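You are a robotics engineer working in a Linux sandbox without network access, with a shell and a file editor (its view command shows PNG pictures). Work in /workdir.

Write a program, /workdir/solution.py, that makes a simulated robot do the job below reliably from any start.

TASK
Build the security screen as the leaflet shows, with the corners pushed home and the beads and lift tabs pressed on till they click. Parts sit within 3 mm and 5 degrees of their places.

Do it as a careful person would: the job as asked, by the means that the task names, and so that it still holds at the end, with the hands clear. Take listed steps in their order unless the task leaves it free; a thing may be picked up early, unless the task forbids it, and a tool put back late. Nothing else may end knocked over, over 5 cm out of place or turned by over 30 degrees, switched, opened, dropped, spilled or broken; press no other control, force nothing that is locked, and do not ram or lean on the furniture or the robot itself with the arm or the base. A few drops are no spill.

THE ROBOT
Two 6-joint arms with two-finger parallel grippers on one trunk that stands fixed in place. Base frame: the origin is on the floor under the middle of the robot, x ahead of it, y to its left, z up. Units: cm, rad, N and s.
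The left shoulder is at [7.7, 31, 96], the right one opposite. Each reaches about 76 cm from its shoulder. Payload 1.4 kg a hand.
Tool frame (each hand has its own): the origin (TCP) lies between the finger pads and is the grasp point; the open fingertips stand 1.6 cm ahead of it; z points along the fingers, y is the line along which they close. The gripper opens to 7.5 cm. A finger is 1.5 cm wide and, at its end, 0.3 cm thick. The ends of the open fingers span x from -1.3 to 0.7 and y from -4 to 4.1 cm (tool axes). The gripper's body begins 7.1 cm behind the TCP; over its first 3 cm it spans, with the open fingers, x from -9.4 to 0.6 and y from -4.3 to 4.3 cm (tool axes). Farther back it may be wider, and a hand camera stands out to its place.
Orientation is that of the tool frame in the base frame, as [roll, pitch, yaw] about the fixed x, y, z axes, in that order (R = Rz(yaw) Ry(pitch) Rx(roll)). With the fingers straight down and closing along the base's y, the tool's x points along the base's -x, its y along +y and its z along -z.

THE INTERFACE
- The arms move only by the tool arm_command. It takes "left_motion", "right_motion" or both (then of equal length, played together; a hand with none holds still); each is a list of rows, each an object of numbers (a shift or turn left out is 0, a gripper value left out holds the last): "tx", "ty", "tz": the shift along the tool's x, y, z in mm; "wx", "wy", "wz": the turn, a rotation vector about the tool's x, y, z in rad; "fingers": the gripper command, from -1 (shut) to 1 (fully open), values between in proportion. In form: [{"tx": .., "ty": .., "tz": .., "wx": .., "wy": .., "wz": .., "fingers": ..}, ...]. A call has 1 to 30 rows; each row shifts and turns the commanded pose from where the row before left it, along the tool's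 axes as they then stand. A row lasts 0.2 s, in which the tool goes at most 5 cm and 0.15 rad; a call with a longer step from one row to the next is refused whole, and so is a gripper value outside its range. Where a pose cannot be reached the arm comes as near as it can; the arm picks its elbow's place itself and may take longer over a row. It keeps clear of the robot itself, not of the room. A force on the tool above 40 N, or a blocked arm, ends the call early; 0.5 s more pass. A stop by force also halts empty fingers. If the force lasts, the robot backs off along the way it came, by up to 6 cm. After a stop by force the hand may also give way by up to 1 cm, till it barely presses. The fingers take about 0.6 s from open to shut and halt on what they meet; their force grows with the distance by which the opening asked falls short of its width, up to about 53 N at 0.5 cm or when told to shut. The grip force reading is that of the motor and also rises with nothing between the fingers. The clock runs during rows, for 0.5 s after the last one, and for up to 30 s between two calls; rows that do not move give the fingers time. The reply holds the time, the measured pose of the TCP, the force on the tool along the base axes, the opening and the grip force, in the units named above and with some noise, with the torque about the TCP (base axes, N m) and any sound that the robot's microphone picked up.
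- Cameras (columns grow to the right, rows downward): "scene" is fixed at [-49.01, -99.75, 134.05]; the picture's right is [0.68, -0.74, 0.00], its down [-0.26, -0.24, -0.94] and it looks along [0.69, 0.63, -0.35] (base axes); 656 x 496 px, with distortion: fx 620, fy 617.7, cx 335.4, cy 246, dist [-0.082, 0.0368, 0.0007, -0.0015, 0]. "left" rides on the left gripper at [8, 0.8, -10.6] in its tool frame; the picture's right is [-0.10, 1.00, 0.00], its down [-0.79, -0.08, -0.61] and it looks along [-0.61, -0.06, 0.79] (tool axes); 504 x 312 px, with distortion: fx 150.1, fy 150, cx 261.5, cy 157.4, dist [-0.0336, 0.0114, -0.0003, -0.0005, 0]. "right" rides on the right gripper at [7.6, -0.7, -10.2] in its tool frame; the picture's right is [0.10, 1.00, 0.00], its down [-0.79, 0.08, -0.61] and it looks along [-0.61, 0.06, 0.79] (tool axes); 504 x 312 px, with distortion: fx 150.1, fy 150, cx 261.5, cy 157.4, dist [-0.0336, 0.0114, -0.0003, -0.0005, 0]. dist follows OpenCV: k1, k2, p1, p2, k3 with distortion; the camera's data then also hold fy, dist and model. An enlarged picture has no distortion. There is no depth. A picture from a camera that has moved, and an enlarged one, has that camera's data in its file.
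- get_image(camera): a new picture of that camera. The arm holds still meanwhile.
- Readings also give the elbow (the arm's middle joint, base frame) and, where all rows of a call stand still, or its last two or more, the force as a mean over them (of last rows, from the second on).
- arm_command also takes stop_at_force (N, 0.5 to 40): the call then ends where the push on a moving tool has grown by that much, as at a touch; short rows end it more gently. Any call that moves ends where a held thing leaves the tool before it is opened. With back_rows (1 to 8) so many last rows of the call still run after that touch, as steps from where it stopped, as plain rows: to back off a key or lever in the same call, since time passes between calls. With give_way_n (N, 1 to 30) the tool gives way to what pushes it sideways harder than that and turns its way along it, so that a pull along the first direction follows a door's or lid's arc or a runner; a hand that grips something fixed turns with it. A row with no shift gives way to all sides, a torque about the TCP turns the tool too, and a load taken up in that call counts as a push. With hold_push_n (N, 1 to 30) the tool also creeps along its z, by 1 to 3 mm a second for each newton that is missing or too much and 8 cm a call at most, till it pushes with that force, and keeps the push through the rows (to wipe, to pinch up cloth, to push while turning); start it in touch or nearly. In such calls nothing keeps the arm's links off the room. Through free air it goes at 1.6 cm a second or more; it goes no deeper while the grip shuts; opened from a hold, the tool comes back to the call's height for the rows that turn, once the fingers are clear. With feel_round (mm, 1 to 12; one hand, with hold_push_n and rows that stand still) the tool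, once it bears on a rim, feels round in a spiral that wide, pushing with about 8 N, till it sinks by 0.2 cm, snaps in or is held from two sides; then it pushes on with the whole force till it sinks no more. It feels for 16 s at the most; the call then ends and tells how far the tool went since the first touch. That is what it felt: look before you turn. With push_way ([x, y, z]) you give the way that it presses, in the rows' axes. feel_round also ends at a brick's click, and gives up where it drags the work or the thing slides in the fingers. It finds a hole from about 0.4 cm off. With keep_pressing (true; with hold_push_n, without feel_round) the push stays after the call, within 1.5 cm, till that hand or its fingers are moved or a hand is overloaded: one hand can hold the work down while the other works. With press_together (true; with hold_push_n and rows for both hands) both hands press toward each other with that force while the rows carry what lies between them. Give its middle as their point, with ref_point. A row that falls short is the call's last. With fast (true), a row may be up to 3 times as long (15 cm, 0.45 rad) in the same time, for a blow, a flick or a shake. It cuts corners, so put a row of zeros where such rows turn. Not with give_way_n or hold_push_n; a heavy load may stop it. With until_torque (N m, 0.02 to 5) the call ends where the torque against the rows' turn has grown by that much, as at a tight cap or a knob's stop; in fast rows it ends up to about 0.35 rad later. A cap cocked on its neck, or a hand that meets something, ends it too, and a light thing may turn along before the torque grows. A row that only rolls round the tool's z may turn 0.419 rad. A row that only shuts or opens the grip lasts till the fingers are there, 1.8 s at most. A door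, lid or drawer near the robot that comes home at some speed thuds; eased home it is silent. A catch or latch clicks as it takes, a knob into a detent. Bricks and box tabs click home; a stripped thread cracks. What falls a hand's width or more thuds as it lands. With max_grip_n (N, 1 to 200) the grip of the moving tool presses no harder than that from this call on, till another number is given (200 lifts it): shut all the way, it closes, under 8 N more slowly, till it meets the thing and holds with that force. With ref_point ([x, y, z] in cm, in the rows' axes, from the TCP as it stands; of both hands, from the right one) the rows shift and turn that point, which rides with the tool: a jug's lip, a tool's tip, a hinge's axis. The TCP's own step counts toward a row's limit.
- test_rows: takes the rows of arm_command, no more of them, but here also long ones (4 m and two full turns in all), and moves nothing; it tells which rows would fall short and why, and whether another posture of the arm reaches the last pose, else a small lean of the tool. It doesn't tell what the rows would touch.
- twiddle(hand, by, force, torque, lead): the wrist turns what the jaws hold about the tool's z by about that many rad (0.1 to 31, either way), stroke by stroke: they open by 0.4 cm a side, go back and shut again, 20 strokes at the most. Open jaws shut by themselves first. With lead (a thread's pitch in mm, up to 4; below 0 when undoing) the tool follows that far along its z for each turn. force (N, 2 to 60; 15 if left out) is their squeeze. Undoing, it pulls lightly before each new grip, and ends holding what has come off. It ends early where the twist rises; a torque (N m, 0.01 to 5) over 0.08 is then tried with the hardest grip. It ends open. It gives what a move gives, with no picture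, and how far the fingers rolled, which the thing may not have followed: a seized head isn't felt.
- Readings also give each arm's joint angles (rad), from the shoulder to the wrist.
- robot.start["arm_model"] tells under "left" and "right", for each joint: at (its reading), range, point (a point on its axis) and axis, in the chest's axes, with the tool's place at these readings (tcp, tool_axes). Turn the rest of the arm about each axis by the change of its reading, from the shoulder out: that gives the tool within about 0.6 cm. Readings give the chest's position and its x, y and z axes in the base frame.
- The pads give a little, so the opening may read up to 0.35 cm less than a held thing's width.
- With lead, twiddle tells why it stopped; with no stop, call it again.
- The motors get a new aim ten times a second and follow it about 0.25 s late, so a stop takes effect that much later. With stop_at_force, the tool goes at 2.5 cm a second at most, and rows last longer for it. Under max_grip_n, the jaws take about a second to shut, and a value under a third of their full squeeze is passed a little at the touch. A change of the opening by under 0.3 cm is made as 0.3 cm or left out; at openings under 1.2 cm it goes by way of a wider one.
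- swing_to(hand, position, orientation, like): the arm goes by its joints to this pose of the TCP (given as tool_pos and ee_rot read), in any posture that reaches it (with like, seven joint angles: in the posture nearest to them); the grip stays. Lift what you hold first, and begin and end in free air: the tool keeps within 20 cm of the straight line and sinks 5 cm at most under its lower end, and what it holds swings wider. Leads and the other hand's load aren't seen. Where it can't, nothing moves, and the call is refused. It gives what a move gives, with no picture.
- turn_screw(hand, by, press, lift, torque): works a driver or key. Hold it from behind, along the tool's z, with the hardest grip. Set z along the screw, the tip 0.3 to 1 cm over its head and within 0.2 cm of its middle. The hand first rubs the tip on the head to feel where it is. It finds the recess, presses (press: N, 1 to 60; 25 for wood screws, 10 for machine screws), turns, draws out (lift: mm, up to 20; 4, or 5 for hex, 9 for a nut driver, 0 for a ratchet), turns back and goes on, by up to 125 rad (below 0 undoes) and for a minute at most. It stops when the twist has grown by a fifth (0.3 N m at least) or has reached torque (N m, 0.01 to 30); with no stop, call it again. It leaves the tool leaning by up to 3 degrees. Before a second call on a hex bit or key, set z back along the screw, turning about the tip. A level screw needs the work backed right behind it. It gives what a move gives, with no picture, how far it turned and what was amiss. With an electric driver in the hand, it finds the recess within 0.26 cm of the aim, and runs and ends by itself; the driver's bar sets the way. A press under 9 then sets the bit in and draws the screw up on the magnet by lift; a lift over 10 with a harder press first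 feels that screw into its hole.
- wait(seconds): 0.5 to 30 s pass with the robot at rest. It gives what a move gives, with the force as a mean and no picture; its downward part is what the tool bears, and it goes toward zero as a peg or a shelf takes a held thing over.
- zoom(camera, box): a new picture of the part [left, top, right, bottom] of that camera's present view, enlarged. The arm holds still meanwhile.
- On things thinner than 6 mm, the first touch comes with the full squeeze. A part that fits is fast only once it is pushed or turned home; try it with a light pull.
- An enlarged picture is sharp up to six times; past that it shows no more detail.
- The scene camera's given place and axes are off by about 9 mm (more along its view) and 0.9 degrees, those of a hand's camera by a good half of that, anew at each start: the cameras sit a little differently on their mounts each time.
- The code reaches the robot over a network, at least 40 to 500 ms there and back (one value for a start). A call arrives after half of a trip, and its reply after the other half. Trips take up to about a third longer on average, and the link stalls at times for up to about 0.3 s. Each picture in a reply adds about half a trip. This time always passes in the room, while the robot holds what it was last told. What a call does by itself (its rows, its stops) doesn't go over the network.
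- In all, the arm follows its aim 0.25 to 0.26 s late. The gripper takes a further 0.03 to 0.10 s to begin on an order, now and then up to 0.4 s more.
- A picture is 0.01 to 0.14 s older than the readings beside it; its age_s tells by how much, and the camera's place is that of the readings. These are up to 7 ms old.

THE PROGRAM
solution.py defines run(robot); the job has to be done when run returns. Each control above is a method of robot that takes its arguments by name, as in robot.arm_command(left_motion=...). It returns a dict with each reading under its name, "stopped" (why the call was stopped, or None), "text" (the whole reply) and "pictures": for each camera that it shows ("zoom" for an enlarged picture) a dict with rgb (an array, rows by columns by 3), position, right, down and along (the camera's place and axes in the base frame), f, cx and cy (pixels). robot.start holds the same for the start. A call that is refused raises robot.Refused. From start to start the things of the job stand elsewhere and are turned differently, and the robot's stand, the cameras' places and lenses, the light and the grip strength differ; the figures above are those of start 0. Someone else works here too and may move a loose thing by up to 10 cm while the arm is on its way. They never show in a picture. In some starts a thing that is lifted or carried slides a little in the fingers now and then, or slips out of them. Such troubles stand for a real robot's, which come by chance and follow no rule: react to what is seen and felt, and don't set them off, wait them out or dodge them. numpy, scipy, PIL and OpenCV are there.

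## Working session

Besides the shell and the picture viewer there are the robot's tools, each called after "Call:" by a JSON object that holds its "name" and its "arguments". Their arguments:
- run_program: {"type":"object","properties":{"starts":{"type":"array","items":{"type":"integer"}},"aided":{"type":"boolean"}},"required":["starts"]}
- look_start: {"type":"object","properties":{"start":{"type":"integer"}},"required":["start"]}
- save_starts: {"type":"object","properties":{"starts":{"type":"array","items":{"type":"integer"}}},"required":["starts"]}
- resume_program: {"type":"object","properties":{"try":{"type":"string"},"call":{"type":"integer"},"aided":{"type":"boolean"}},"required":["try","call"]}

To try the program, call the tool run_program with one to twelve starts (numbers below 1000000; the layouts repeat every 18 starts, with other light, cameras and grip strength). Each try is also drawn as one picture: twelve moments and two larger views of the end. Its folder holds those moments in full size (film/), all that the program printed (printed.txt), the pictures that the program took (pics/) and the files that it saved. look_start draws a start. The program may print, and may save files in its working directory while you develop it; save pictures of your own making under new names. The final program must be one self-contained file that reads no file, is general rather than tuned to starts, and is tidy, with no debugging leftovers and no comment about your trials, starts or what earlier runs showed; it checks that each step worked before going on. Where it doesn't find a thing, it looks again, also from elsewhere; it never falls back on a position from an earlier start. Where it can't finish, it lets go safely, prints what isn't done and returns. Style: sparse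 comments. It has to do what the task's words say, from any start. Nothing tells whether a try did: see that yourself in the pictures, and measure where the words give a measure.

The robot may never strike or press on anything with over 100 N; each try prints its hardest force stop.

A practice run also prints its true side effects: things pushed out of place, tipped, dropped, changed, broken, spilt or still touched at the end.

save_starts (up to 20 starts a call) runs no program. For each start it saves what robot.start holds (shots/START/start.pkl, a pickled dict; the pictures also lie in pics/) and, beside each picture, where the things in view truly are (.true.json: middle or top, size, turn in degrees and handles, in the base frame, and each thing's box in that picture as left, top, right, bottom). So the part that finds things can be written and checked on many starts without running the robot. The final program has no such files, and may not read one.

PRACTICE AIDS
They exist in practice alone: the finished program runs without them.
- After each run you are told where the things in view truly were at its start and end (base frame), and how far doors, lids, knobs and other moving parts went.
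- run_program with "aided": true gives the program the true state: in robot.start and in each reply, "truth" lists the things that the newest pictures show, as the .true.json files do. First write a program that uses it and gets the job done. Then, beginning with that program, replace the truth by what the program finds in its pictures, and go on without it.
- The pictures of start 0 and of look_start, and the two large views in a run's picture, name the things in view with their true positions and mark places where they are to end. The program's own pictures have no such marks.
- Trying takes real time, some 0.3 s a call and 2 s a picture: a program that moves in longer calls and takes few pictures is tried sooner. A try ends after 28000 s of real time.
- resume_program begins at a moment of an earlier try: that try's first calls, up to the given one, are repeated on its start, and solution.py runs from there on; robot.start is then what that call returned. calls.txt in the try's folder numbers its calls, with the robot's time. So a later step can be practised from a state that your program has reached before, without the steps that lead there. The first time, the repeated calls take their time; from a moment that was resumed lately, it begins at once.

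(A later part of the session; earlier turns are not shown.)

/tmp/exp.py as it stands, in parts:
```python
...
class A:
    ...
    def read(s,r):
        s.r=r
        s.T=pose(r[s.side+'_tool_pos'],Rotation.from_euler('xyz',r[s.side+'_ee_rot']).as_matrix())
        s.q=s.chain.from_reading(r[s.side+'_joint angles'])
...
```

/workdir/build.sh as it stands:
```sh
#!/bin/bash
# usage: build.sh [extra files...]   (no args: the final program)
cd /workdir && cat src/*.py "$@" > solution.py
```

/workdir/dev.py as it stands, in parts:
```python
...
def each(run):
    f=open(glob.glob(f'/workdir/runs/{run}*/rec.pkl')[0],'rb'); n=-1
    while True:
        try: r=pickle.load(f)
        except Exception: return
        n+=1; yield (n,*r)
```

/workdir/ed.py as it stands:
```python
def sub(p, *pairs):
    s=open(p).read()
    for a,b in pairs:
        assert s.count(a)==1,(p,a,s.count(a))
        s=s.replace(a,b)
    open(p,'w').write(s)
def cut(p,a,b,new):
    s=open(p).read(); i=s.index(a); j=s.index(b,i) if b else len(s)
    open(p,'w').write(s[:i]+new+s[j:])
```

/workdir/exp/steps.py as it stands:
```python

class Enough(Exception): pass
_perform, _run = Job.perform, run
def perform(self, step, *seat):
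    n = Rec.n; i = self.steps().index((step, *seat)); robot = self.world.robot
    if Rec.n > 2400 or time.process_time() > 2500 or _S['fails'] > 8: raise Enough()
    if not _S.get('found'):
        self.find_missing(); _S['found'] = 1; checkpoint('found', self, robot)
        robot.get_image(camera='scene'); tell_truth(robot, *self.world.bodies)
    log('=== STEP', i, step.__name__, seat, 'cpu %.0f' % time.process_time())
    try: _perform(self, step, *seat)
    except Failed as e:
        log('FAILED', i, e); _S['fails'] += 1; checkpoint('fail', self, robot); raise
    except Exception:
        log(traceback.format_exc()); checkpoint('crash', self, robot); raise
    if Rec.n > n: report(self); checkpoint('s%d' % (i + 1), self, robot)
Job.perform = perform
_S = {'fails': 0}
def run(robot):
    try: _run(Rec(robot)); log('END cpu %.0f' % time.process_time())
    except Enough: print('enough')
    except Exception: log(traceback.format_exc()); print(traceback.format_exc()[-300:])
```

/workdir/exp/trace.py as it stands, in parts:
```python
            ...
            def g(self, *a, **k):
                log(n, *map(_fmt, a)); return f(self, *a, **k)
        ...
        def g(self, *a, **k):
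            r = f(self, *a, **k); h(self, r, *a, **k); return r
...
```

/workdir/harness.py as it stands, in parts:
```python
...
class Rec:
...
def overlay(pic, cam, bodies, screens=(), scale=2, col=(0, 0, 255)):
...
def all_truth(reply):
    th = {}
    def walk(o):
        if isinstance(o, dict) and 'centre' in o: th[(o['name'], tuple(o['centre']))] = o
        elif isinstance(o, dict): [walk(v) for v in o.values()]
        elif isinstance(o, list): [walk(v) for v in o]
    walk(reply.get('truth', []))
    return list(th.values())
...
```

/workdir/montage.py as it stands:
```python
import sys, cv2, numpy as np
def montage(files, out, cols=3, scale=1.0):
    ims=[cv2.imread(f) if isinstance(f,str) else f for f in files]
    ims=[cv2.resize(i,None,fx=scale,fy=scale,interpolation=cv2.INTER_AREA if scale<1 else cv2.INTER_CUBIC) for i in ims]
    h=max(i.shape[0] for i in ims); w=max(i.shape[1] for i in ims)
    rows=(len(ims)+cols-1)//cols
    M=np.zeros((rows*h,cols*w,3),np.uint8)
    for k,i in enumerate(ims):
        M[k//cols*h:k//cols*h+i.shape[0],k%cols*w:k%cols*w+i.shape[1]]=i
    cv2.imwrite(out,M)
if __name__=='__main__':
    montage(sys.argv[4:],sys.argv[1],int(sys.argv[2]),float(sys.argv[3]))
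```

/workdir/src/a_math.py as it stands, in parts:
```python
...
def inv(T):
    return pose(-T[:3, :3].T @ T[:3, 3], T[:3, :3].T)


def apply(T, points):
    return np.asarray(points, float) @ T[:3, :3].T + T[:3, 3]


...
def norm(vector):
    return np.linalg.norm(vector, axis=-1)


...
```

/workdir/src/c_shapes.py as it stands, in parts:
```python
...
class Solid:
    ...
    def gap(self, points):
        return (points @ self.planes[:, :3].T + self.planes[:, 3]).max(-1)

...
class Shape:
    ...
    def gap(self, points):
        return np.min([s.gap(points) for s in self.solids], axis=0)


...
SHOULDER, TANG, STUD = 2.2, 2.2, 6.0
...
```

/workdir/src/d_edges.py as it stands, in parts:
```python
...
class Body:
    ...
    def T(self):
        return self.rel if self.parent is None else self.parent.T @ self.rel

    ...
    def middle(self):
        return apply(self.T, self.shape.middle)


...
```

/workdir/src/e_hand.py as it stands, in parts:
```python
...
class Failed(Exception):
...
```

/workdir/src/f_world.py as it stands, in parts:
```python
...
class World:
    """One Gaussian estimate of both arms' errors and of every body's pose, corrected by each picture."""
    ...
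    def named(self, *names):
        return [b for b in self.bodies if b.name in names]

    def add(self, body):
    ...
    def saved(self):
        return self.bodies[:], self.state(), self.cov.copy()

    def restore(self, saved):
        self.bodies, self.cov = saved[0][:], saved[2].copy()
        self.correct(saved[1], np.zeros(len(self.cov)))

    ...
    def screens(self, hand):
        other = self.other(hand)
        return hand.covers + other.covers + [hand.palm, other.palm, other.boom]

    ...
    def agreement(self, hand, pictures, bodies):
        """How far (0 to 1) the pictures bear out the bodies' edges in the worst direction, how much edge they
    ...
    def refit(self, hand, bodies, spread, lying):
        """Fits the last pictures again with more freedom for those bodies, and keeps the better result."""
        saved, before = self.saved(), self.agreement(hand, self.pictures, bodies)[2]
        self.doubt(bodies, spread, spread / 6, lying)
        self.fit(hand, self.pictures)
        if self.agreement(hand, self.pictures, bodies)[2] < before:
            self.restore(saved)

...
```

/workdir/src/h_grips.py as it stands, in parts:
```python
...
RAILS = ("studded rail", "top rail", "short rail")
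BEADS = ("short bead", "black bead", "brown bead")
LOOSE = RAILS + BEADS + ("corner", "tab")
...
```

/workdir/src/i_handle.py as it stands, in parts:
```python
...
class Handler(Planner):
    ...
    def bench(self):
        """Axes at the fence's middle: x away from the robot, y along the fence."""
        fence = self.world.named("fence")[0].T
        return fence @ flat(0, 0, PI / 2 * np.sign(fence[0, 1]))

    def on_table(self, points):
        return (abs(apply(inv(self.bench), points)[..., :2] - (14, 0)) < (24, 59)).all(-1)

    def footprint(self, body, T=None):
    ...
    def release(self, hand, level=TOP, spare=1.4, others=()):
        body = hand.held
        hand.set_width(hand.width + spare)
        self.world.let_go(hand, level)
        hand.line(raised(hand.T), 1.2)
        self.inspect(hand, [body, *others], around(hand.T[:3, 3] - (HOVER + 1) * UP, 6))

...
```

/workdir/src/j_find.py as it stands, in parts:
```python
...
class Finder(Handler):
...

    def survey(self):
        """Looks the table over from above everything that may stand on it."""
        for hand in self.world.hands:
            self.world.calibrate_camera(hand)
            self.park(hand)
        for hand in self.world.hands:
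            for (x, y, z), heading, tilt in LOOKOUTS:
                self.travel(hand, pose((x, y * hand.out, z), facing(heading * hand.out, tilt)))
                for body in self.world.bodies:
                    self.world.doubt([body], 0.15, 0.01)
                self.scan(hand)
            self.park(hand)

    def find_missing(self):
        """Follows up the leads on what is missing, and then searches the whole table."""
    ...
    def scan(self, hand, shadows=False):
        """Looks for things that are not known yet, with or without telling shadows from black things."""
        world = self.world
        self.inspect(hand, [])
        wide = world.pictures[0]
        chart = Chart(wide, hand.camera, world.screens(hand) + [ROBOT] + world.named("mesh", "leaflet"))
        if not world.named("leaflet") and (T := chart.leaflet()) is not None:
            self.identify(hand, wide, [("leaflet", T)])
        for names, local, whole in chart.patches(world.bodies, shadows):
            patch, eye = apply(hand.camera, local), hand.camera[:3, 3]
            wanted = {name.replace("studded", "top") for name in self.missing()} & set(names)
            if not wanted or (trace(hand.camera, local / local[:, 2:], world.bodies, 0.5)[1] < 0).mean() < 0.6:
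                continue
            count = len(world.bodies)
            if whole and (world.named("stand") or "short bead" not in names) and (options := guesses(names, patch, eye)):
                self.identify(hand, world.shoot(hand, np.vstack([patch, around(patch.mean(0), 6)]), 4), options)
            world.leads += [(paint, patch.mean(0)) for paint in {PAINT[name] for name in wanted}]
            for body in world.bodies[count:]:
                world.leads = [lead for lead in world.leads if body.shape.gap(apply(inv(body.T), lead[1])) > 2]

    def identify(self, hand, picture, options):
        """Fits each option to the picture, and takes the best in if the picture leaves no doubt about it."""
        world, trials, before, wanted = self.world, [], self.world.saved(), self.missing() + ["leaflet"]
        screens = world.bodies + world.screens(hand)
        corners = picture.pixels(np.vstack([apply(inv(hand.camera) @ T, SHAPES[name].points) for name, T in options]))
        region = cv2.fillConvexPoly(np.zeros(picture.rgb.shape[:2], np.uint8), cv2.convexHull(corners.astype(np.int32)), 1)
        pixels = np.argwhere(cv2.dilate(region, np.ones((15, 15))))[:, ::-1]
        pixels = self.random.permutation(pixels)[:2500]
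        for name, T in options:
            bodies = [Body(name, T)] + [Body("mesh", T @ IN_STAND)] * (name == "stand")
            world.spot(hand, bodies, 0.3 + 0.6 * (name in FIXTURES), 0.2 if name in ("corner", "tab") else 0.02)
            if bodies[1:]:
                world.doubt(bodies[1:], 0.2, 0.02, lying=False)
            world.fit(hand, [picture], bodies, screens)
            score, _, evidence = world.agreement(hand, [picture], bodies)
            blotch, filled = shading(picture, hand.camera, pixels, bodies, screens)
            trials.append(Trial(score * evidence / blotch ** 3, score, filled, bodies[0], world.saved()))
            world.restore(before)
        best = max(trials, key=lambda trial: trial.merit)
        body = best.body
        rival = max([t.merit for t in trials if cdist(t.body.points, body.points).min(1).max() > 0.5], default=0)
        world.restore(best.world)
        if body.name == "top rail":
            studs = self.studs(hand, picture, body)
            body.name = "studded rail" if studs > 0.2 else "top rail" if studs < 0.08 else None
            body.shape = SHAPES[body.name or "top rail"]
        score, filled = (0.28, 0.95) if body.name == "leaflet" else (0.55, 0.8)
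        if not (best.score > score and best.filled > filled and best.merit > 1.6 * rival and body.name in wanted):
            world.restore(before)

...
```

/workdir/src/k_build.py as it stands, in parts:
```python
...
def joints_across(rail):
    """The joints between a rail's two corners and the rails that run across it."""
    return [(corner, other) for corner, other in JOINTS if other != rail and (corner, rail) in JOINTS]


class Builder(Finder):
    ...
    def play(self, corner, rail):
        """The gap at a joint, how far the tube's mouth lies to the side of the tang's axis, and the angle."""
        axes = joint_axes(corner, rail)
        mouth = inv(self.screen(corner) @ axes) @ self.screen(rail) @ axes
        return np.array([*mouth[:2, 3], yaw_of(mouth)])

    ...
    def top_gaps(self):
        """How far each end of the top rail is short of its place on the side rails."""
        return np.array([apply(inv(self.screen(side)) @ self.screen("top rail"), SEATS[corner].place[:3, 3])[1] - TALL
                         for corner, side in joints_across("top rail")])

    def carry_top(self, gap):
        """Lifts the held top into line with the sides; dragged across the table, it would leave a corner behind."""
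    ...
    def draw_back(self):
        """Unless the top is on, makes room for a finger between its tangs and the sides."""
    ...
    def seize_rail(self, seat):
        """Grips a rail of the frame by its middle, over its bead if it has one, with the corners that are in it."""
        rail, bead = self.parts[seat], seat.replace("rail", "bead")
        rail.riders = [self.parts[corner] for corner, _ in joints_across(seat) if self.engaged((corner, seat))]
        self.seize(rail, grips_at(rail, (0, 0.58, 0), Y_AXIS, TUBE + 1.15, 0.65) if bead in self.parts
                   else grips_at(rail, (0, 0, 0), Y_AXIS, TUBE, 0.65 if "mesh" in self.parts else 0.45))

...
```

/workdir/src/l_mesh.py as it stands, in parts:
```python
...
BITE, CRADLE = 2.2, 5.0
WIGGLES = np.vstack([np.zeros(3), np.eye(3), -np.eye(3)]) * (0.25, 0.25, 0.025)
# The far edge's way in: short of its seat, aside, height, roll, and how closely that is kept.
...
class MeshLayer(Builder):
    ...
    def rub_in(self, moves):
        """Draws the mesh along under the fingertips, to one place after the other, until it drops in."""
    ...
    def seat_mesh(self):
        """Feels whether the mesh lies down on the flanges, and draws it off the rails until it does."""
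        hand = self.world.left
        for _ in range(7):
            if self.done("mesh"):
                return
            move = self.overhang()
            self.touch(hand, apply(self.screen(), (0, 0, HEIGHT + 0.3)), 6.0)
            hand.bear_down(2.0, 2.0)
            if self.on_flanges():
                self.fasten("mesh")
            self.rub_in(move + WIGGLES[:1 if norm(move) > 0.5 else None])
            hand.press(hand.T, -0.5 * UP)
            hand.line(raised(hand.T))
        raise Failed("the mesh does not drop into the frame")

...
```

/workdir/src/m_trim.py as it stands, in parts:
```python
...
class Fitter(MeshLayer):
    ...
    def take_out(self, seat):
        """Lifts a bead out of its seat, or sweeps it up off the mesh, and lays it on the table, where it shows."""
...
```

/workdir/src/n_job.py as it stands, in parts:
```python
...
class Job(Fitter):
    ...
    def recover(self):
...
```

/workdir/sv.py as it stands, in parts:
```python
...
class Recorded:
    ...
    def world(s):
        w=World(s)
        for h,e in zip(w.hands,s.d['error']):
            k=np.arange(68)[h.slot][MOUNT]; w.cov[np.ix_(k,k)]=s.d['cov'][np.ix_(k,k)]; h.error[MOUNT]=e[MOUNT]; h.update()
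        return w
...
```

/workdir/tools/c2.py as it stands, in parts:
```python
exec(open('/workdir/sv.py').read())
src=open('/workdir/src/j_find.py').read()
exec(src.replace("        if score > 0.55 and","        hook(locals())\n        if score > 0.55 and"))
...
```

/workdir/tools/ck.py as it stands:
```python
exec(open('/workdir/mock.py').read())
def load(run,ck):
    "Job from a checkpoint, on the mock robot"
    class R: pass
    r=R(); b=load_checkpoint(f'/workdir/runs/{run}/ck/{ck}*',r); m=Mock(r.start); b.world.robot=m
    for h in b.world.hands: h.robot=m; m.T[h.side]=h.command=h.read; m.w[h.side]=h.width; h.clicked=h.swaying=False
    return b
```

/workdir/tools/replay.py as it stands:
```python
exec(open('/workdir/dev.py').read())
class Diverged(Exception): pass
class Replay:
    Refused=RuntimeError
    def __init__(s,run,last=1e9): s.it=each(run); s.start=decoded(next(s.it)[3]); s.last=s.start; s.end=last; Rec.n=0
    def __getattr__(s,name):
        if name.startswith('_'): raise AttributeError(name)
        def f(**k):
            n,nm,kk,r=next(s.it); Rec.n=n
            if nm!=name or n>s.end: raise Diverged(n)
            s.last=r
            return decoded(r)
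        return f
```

```bash
cd /workdir && cat > /tmp/t.py <<'E'
exec(open('/workdir/dev.py').read())
run,a,b=sys.argv[1],int(sys.argv[2]),int(sys.argv[3]); p0=None
for n,name,k,r in each(run):
    if n>b: break
    if n<a or name!='arm_command': continue
    th=all_truth(r); m=[t for t in th if 'security' in t['name']]; s=sorted([t for t in th if 'short sc' in t['name']],key=lambda t:t['centre'][1])
    p=np.array(r['left_tool_pos']); p0=p if p0 is None else p0
    if m: print(n,p-p0,m[0]['centre'],m[0]['yaw'],[t['centre'][:2] for t in s])
E
python3 /tmp/t.py 029_start65 908 943 | sed -E 's/ +/ /g'
```

```text
908 [0. 0. 0.] [41.5, 30.4, 74.9] 90.0 [[41.3, 18.3], [41.4, 43.2]]
909 [0.04 0.07 0.03] [41.5, 30.4, 74.9] 90.0 [[41.3, 18.3], [41.4, 43.2]]
910 [0.01 0.08 0. ] [41.5, 30.4, 74.9] 90.0 [[41.3, 18.3], [41.4, 43.2]]
911 [-0.05 0.19 -0.04] [41.5, 30.4, 74.9] 90.0 [[41.3, 18.3], [41.4, 43.2]]
912 [-0.01 0.24 -0.03] [41.5, 30.4, 74.9] 90.0 [[41.3, 18.3], [41.4, 43.2]]
913 [ 0.03 0.24 -0.07] [41.5, 30.4, 74.9] 90.0 [[41.3, 18.3], [41.4, 43.2]]
914 [ 0.05 0.33 -0.05] [41.5, 30.4, 74.9] 90.0 [[41.3, 18.3], [41.4, 43.2]]
915 [ 0.09 0.21 -0.08] [41.6, 30.4, 74.9] 90.0 [[41.3, 18.3], [41.4, 43.2]]
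916 [ 0.13 0.23 -0.08] [41.6, 30.4, 74.9] 90.0 [[41.4, 18.3], [41.4, 43.2]]
917 [ 0.21 0.38 -0.1 ] [41.6, 30.4, 74.9] 90.0 [[41.4, 18.3], [41.4, 43.2]]
918 [ 0.22 0.38 -0.09] [41.6, 30.4, 74.9] 90.0 [[41.4, 18.3], [41.4, 43.2]]
919 [ 0.26 0.37 -0.08] [41.6, 30.4, 74.9] 90.0 [[41.4, 18.3], [41.4, 43.2]]
920 [ 0.27 0.4 -0.08] [41.6, 30.4, 74.9] 90.0 [[41.4, 18.3], [41.4, 43.2]]
921 [ 0.25 0.43 -0.1 ] [41.6, 30.4, 74.9] 90.0 [[41.4, 18.3], [41.4, 43.2]]
922 [ 0.23 0.44 -0.08] [41.6, 30.4, 74.9] 90.0 [[41.4, 18.3], [41.4, 43.2]]
923 [ 0.2 0.48 -0.07] [41.6, 30.4, 74.9] 90.0 [[41.4, 18.3], [41.4, 43.2]]
924 [ 0.19 0.49 -0.07] [41.6, 30.4, 74.9] 90.0 [[41.4, 18.3], [41.4, 43.2]]
925 [ 0.15 0.59 -0.06] [41.6, 30.5, 74.9] 90.0 [[41.4, 18.3], [41.4, 43.2]]
926 [ 0.13 0.59 -0.06] [41.6, 30.5, 74.9] 90.0 [[41.4, 18.3], [41.4, 43.2]]
927 [ 0.1 0.59 -0.06] [41.6, 30.5, 74.9] 90.0 [[41.4, 18.3], [41.4, 43.2]]
928 [ 0. 0.53 -0.07] [41.6, 30.5, 74.9] 90.0 [[41.4, 18.3], [41.4, 43.2]]
929 [ 0. 0.48 -0.09] [41.6, 30.5, 74.9] 90.0 [[41.4, 18.3], [41.4, 43.2]]
930 [ 0. 0.38 -0.07] [41.6, 30.5, 74.9] 90.0 [[41.4, 18.3], [41.4, 43.2]]
931 [-0.04 0.38 -0.05] [41.5, 30.5, 74.9] 90.0 [[41.4, 18.3], [41.4, 43.2]]
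932 [-0.04 0.35 -0.03] [41.5, 30.5, 74.9] 90.0 [[41.4, 18.3], [41.4, 43.2]]
933 [-0.19 0.34 0.04] [41.5, 30.5, 74.9] 90.0 [[41.4, 18.3], [41.4, 43.2]]
934 [-0.24 0.33 -0.03] [41.5, 30.5, 74.9] 90.0 [[41.4, 18.3], [41.4, 43.2]]
935 [-0.29 0.29 -0.02] [41.5, 30.5, 74.9] 90.0 [[41.4, 18.3], [41.4, 43.2]]
936 [-0.44 0.14 0.01] [41.5, 30.5, 74.9] 90.0 [[41.4, 18.3], [41.4, 43.2]]
937 [-0.36 0.15 -0.02] [41.5, 30.5, 74.9] 90.0 [[41.4, 18.3], [41.4, 43.2]]
938 [-0.32 0.06 0. ] [41.5, 30.4, 74.9] 90.0 [[41.4, 18.3], [41.4, 43.2]]
939 [-0.28 0.05 -0.02] [41.5, 30.4, 74.9] 90.0 [[41.4, 18.3], [41.4, 43.2]]
940 [-0.23 -0.06 -0.01] [41.5, 30.4, 74.9] 90.0 [[41.4, 18.3], [41.4, 43.2]]
941 [-0.22 -0.04 -0.02] [41.5, 30.4, 74.9] 90.0 [[41.4, 18.3], [41.4, 43.2]]
942 [-0.19 -0.05 -0.02] [41.5, 30.4, 74.9] 90.0 [[41.4, 18.3], [41.4, 43.2]]
943 [-0.1 0.07 -0.05] [41.5, 30.4, 74.9] 90.0 [[41.4, 18.3], [41.4, 43.2]]
```

```bash
cd /workdir && python3 - <<'E'
exec(open('ed.py').read())
sub('src/l_mesh.py',
("* (0.25, 0.25, 0.025)", "* (0.33, 0.33, 0.033)\nFINGER_GIVE = 0.45"),
("            self.rub_in(move + WIGGLES[:1 if norm(move) > 0.5 else None])\n",
 "            self.rub_in(move * (1 + FINGER_GIVE / max(norm(move), 0.15)) + WIGGLES[:1 if norm(move) > 0.5 else None])\n"))
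sub('src/i_handle.py',
('''    def on_table(self, points):
        return (abs(apply(inv(self.bench), points)[..., :2] - (14, 0)) < (24, 59)).all(-1)
''','''    def on_table(self, points, margin=0):
        return (abs(apply(inv(self.bench), points)[..., :2] - (14, 0)) - margin < (24, 59)).all(-1)
'''))
sub('src/j_find.py',
('''    def survey(self):
''','''    def plausible(self, body):
        """The fence runs across in front of the robot, and the kit is on the same table."""
        if body.name == "fence":
            return abs(body.T[1, 0]) > 0.9 and abs(body.middle[1]) < 30
        return body.name == "leaflet" or body.parent or not self.world.named("fence") or self.on_table(body.middle, 4)

    def survey(self):
'''),
('''                world.leads = [lead for lead in world.leads if body.shape.gap(apply(inv(body.T), lead[1])) > 2]
''','''                world.leads = [lead for lead in world.leads if body.shape.gap(apply(inv(body.T), lead[1])) > 2]
            world.bodies = list(filter(self.plausible, world.bodies))
'''),
('''        world.restore(best.world)
''','''        world.restore(best.world)
        if body.name in LOOSE and best.score < 0.6:
            world.pictures = [picture]
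            world.refit(hand, [body], 0.8, True)
            best = best._replace(score=world.agreement(hand, [picture], [body])[0])
'''))
E
grep -E "identify.*short bead" runs/029_start55/log.txt | head -12 | cut -c1-120
cat > /tmp/t.py <<'E'
exec(open('/workdir/tools/replay.py').read())
new=Finder.identify
ns={}; src=open('/workdir/old/src_029/j_find.py').read(); g=dict(globals()); exec(src,g); old=g['Finder'].identify
def ident(self,hand,pic,options):
    s=self.world.saved(); st=self.random.bit_generator.state; n=len(self.world.bodies); pics=self.world.pictures; lf=[h.looked_from for h in self.world.hands]
    new(self,hand,pic,options); a=[(b.name,b.middle[:2].round(1)) for b in self.world.bodies[n:] if self.plausible(b) or len(sys.argv)>3]
    self.world.restore(s); self.random.bit_generator.state=st; self.world.pictures=pics
    for h,l in zip(self.world.hands,lf): h.looked_from=l
    old(self,hand,pic,options); b=[(b.name,b.middle[:2].round(1)) for b in self.world.bodies[n:]]
    if len(a)!=len(b):
        print(Rec.n,'new',a,'old',b, [(t['name'][:10],t['centre']) for t in all_truth(self.world.robot.last) if norm(np.array(t['centre'][:2])-(a+b)[0][1])<2])
Finder.identify=ident; Finder.scan=g['Finder'].scan
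j=Job(World(Replay(sys.argv[1],int(sys.argv[2]))))
try: j.survey(); j.find_missing()
except (Diverged,Failed) as e: print('end',e)
E
timeout 500 python3 /tmp/t.py 029_start55 200 all
```

```text
[76 101]    identify ['black bead', 'short bead'] [ 52.13 -10.83] -> []
[80 107]    identify ['black bead', 'short bead'] [ 52.15 -12.15] -> []
[85 115]    identify ['black bead', 'short bead'] [52.23 -9.92] -> []
[86 115]    identify ['black bead', 'short bead'] [65.53 -8.07] -> []
[90 121]    identify ['black bead', 'short bead'] [52.14 -9.82] -> [<short bead [52.6 -9.6]>]
[94 126]    identify ['black bead', 'short bead'] [65.23 -7.88] -> []
[171 272]    identify ['black bead', 'short bead'] [65.8  -8.98] -> []
[246 401]    identify ['black bead', 'short bead'] [66.76 -8.84] -> []
[358 589]    identify ['black bead', 'short bead'] [66.81 -8.96] -> []
[391 645]    identify ['black bead', 'short bead'] [65.88 -8.94] -> []
[484 803]    identify ['black bead', 'short bead'] [ 25.67 -29.02] -> []
[495 823]    identify ['black bead', 'short bead'] [65.95 -9.12] -> []
86 new [('short bead', array([66.2, -8. ]))] old [] [('short clam', [66.5, -8.1, 74.6])]
end 201
```

```bash
cd /workdir && cat > /tmp/t2.py <<'E'
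exec(open('/workdir/tools/replay.py').read())
new=Finder.identify
src=open('/workdir/old/src_029/j_find.py').read(); g=dict(globals()); exec(src,g); old=g['Finder'].identify
_refit=World.refit
def refit(self,hand,bodies,*a):
    _refit(self,hand,bodies,*a)
    if sys._getframe(1).f_code.co_name=='identify' and 'bead' in bodies[0].name:
        L=sys._getframe(1).f_locals; b=bodies[0]
        t=min(all_truth(self.robot.last),key=lambda t:norm(np.array(t['centre'])-b.middle))
        print(Rec.n,b.name,b.middle,t['centre'],'score %.2f -> %.2f filled %.2f ratio %.1f'%(L['best'].score,self.agreement(hand,self.pictures,bodies)[0],L['best'].filled,L['best'].merit/(L['rival']+1e-9)))
        cv2.imwrite('v/i%d.jpg'%Rec.n,overlay(self.pictures[0],hand.camera,bodies,(),2))
World.refit=refit
def ident(self,hand,pic,options):
    s=self.world.saved(); st=self.random.bit_generator.state; pics=self.world.pictures; lf=[h.looked_from for h in self.world.hands]
    new(self,hand,pic,options)
    self.world.restore(s); self.random.bit_generator.state=st; self.world.pictures=pics
    for h,l in zip(self.world.hands,lf): h.looked_from=l
    old(self,hand,pic,options)
Finder.identify=ident; Finder.scan=g['Finder'].scan
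j=Job(World(Replay(sys.argv[1],int(sys.argv[2]))))
try: j.survey(); j.find_missing()
except (Diverged,Failed) as e: print('end',e)
E
timeout 500 python3 /tmp/t2.py 029_start55 250; sed -n '/^class Matches/,$p' src/d_edges.py
```

```text
76 short bead [ 52.54 -10.57  74.6 ] [52.9, -9.7, 74.6] score 0.31 -> 0.31 filled 0.97 ratio 1.7
80 short bead [52.62 -9.69 74.6 ] [52.9, -9.7, 74.6] score 0.39 -> 0.78 filled 0.87 ratio 1.0
85 short bead [52.6  -9.63 74.6 ] [52.9, -9.7, 74.6] score 0.45 -> 0.45 filled 1.00 ratio 1.7
86 short bead [66.25 -8.04 74.6 ] [66.5, -8.1, 74.6] score 0.45 -> 0.85 filled 0.93 ratio 4.7
94 short bead [66.11 -8.11 74.6 ] [66.5, -8.1, 74.6] score 0.58 -> 0.80 filled 0.98 ratio 1.1
171 short bead [66.01 -8.17 74.6 ] [66.5, -8.1, 74.6] score 0.45 -> 0.60 filled 0.96 ratio 1.6
end the short bead can't be found
class Matches:
    """The pieces of edge that a picture should show, and the places across them where it does show one."""

    def __init__(self, picture, camera, bodies, screens):
        self.picture, self.bodies = picture, bodies
        own, local, owner, edge = segments(picture, camera, bodies)
        pixels = picture.pixels(local)
        length = norm(pixels[:, 1] - pixels[:, 0])
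        keep = np.flatnonzero((local[..., 2] > 3).all(1) & picture.shows(pixels, 3).all(1) & (length > 3))
        depth, _ = trace(camera, picture.rays(pixels[keep]).reshape(-1, 3), bodies + screens, -0.01)
        keep = keep[(depth.reshape(-1, 2) > local[keep, :, 2]).all(1)]
        normal = unit((pixels[keep, 1] - pixels[keep, 0])[:, ::-1] * [1, -1])
        beside = pixels[keep].mean(1)[:, None] + normal[:, None] * np.array([[-1.5], [1.5]])
        _, first = trace(camera, picture.rays(beside).reshape(-1, 3), bodies + screens)
        paints = np.array([b.paint for b in bodies + screens] + [TABLE])[first].reshape(-1, 2)
        known = (paints != UNKNOWN).all(1)
        keep, self.normal, self.paints = keep[known], normal[known], paints[known]
        self.point, self.owner, self.ends = own[keep].mean(1), owner[keep], pixels[keep]
        lattice = (self.paints == MESH).any(1) & (picture.f > 10 * local[keep, 0, 2])
        self.outline = (self.paints[:, 0] != self.paints[:, 1]) & ~lattice
        self.weight = np.minimum(length[keep] / 11, 1) / (1 + np.bincount(edge[keep])[edge[keep]] / 4)
        self.place = self.trust = np.zeros((len(keep), 1))

    def search(self, reach):
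        if not len(self.point):
            return self
        offsets = np.arange(-reach - 3, reach + 4)
        line = self.ends[:, :1] + np.linspace(0, 1, 7)[:, None] * (self.ends[:, 1:] - self.ends[:, :1])
        profile = self.picture.sample(line[:, :, None] + offsets[:, None] * self.normal[:, None, None]).mean(1)
        slope = norm(profile[:, 2:] - profile[:, :-2]) / 2
        before, peak, after = slope[:, 1:-3], slope[:, 2:-2], slope[:, 3:-1]
        shift = np.clip((before - after) / np.minimum(2 * (before + after - 2 * peak), -1e-6), -0.5, 0.5)
        tones = self.picture.tones(profile)
        change = (tones[:, 5:-1] - tones[:, 1:-5]) * [1, 2, 2]
        strength = norm(change) ** 2
        trust = ((peak >= before) & (peak > after)) * strength / (strength + 0.04)
        expected = (NOMINAL[self.paints[:, 1]] - NOMINAL[self.paints[:, 0]]) * [1, 2, 2]
        agree = np.clip(0.3 + (unit(change) * unit(expected)[:, None]).sum(-1), 0.01, 1)
        trust *= np.where(self.outline[:, None], agree, 0.3)
        best = np.argsort(-trust, axis=1)[:, :5]
        self.trust = np.take_along_axis(trust, best, 1)
        middle = (self.ends.mean(1) * self.normal).sum(1)
        self.place = np.take_along_axis(offsets[3:-3] + shift, best, 1) + middle[:, None]
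        return self

    def project(self, camera):
        """Updates the points' places in the base frame, the pixels gained per cm there, and the pixels off."""
        poses = np.array([b.T for b in self.bodies])[self.owner]
        self.world = np.einsum("nij,nj->ni", poses[:, :3, :3], self.point) + poses[:, :3, 3]
        local = apply(inv(camera), self.world)
        self.off = self.place - (self.picture.pixels(local) * self.normal).sum(1)[:, None]
        gain = np.c_[self.normal, -(self.normal * local[:, :2]).sum(1) / local[:, 2]] * self.picture.f / local[:, 2:]
        self.gain = gain @ camera[:3, :3].T
        self.floor = np.hypot(0.9, 0.025 * norm(gain))
        return self

    def twist_gain(self, T):
        return np.c_[self.gain, np.cross(self.world - T[:3, 3], self.gain)]

    def residuals(self, blur):
        """Pixels off, and the support (0 to 1) that the picture gives to each piece within that blur."""
        chance = self.trust * np.exp(-0.5 * (self.off / blur[:, None]) ** 2)
        chance *= (self.outline | (blur < 2.5 * self.floor))[:, None]
        total = chance.sum(1)
        return (chance * self.off).sum(1) / (total + 1e-9), total / (total + 0.1)
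```

```bash
cd /workdir && python3 - <<'E'
exec(open('ed.py').read())
sub('src/j_find.py',
('''        if body.name in LOOSE and best.score < 0.6:
            world.pictures = [picture]
            world.refit(hand, [body], 0.8, True)
            best = best._replace(score=world.agreement(hand, [picture], [body])[0])
''',''),
('''            score, _, evidence = world.agreement(hand, [picture], bodies)
''','''            if name in RAILS + BEADS and world.agreement(hand, [picture], bodies)[0] < 0.6:
                world.refit(hand, bodies, 0.8, True)
            score, _, evidence = world.agreement(hand, [picture], bodies)
'''),
("        screens = world.bodies + world.screens(hand)\n","        screens, world.pictures = world.bodies + world.screens(hand), [picture]\n"))
E
(timeout 500 python3 /tmp/t.py 029_start55 200 > /tmp/o1 2>&1 & (timeout 250 python3 /tmp/t.py 029_start65 200; timeout 250 python3 /tmp/t.py 029_start61 200) > /tmp/o2 2>&1; wait); cat /tmp/o1 /tmp/o2; cat tools/m3.py | head -40
```

```text
26 new [] old [('fence', array([36.4, 68.8]))] []
32 new [] old [('top rail', array([62. , 22.1]))] [('plain top ', [62.2, 21.9, 74.7])]
33 new [] old [('corner', array([45.8, 37.6]))] [('screen cor', [46.0, 37.5, 74.7])]
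40 new [] old [('studded rail', array([45.7,  5.9]))] [('studded bo', [46.0, 5.9, 74.9])]
48 new [] old [('tab', array([ 42.9, -21.4]))] [('lift tab', [43.2, -21.2, 74.8])]
54 new [] old [('tab', array([33.5,  2.1]))] [('lift tab', [33.7, 2.1, 74.8])]
63 new [] old [('stand', array([ 49.5, -32.5])), ('mesh', array([ 49.6, -32.4]))] [('security m', [49.6, -32.4, 82.9]), ('slotted me', [49.6, -32.7, 75.6])]
68 new [] old [('brown bead', array([ 63.9, -23. ]))] [('long clamp', [63.9, -22.9, 74.6])]
69 new [] old [('black bead', array([ 44.6, -46.8]))] [('long clamp', [44.7, -46.8, 74.6])]
90 new [] old [('short bead', array([52.6, -9.6]))] [('short clam', [52.9, -9.7, 74.6])]
end 201
68 new [('black bead', array([ 47.1, -30.9]))] old [] [('long clamp', [47.2, -30.9, 74.6])]
84 new [('short bead', array([52.1,  1.1]))] old [] [('short clam', [52.3, 1.1, 74.6])]
88 new [('short bead', array([52.1,  1. ]))] old [] [('short clam', [52.3, 1.1, 74.6])]
94 new [] old [('short bead', array([51.4,  0.5]))] [('short clam', [52.3, 1.1, 74.6])]
"mock of the whole job from 'found' checkpoints: m3.py [-v] RUN..."
exec(open('/workdir/tools/ck.py').read())
V='-v' in sys.argv; _log=log; cnt={}
def log(*a):
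    cnt[a[0]]=cnt.get(a[0],0)+1
    if V and not a[0].startswith('  '): _log(*a)
    if 'mesh plan' in a[0]: print(a[1].round(),round(a[3]),a[4],end='; ')
    if 'OUT OF' in a[0]: print('OOR',end=' ')
for run in [a for a in sys.argv[1:] if a!='-v']:
    b=load(run,'*found'); cnt.clear(); Rec.t=0; t0=time.process_time(); print(run,b.bench[:2,3].round(),'' if b.world.named('leaflet') else 'NO LEAFLET',end=' ')
    i=fails=0
    while i<20 and fails<5:
        f,*a=b.steps()[i]
        try: b.find_missing(); f(*a); i+=1
        except Failed as e:
            print('| F',i,e,end=' '); fails+=1
            if V: traceback.print_exc(limit=-5)
            try: b.recover()
            except Failed as e: print('RF',e,end=' ')
    print('=> step',i,'t %.0f cpu %.0f relays %d standups %d'%(Rec.t,time.process_time()-t0,cnt.get('relay',0),cnt.get('stand_up',0)),flush=True)
```

```bash
cd /workdir && sed -i 's/while i<20 and/while i<len(b.steps()) and/' tools/m3.py && python3 - <<'E'
exec(open('/workdir/tools/ck.py').read())
o=[]
for r in sorted(glob.glob('runs/02[79]*/ck/*found*')):
    r=r.split('/')[1]
    try: b=load(r,'*found'); o.append('%s %s'%(r[-2:],b.bench[:2,3].round()))
    except Exception as e: pass
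print(*o)
E
tools/m3 029_start60 029_start56 029_start66 029_start62
```

```text
49 [35.  7.] 50 [40.  2.] 51 [35. -3.] 52 [40.  2.] 53 [30. -3.] 54 [40. -3.] 55 [37. 70.] 56 [35.  2.] 57 [35.  7.] 58 [35.  2.] 59 [35. 12.] 60 [35. -8.] 61 [40.  2.] 62 [40. -8.] 63 [35. 12.] 64 [40. -3.] 65 [40.  2.] 66 [35.  7.]
029_start56 [35. 2.] [-4. -1. 56.] 33 cost 5.6; [-1. -1. 32.] 18 cost 3.5; [-1. -1. 32.] 18 cost 3.5; [-1. -1. 32.] 21 cost 0.0; => step 22 t 920 cpu 9 relays 4 standups 2
029_start62 [40. -8.] | F 5 the top rail RAKE [-1. -1. 16.] 18 cost 3.5; [-1. -1. 16.] 18 cost 3.5; [-1. -1. 16.] 18 cost 0.0; => step 22 t 1031 cpu 12 relays 9 standups 2
029_start60 [35. -8.] | F 5 the top rail RAKE [-1. -1. 16.] 18 cost 3.1; [-1. -1. 16.] 18 cost 3.1; [-1. -1. 16.] 18 cost 0.0; => step 22 t 1161 cpu 14 relays 12 standups 3
029_start66 [35. 7.] [0. 0. 0.] 0 cost inf; [-7. -1. 24.] 24 cost 4.6; [-1. -1. 24.] 18 cost 4.6; [-1. -1. 24.] 18 cost 0.0; => step 22 t 1024 cpu 11 relays 8 standups 2
```

```bash
cd /workdir && cat > exp/inject.py <<'E'

# drills for the recovery code (practice only)
_drill = {}
def drilled(self, k):
    if 'kind' not in _drill: _drill['kind'] = int(abs(self.world.robot.start['left_tool_pos'][0]) * 100 + 0.5) % 4; log('DRILL', _drill['kind'])
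    if _drill['kind'] == k and 'done' not in _drill: _drill['done'] = 1; return True
_fit_top = Job.fit_top
def fit_top(self):
    if drilled(self, 0):
        self.seize_rail('top rail'); self.carry_top(TANG + 0.35); self.release(self.world.left); raise Failed('drill')
    _fit_top(self)
Job.fit_top = fit_top
_lay_bead, _over = Job.lay_bead, Job.over_seat
def lay_bead(self, seat):
    _drill['off'] = 0.9 * bool(seat == 'bottom bead' and drilled(self, 1))
    try: _lay_bead(self, seat)
    finally: _drill['off'] = 0
Job.lay_bead = lay_bead
Job.over_seat = lambda self, seat, offset, *a: _over(self, seat, np.add(offset, (0, _drill.get('off', 0), 0)), *a)
E
python3 - <<'E'
exec(open('/workdir/tools/ck.py').read())
_log=log
def log(*a):
    if not a[0].startswith('  '): _log(*a)
for r,c in (('029_start56','0753_fail'),('029_start60','1005_fail')):
    b=load(r,c); b.recover(); print(list(b.parts),b.top_gaps()); b.draw_back(); print(b.top_gaps(),[b.play(*j) for j in joints_across('top rail')])
b=load('029_start66','2087_fail'); 
try: b.take_out('top bead')
except Failed as e: print(e)
E
./build.sh harness.py exp/trace.py exp/inject.py exp/steps.py
```

```text
[753 0] recover
[753 0] vantage left ..
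['bottom rail', 'bottom left corner', 'bottom right corner', 'left rail', 'right rail', 'top rail', 'top left corner', 'top right corner'] [2.08 1.64]
[758 14] pick left <top rail [48.7 31.1]> grip(w2.0 c0.0 at [0.1 0.  2.1] tilt -7) 0
[773 36] vantage left ..
[4.25 4.08] [array([4.27, 0.02, 0.02]), array([ 4.09,  0.01, -0.01])]
[1005 42] recover
[1005 42] vantage left ..
['bottom rail', 'bottom left corner', 'bottom right corner', 'left rail', 'right rail', 'top rail', 'top left corner', 'top right corner'] [2.04 2.09]
[1007 46] pick left <top rail [49.4 19.6]> grip(w2.0 c0.0 at [ 0. -0.  2.] tilt 0) 0
[1024 74] vantage left ..
[4.1  4.26] [array([ 4.1 ,  0.11, -0.01]), array([ 4.28, -0.1 , -0.01])]
[2087 79] take_out top bead
[2096 89] set_aside left
[2109 104] forget <black bead [59.1 27.7]>
```

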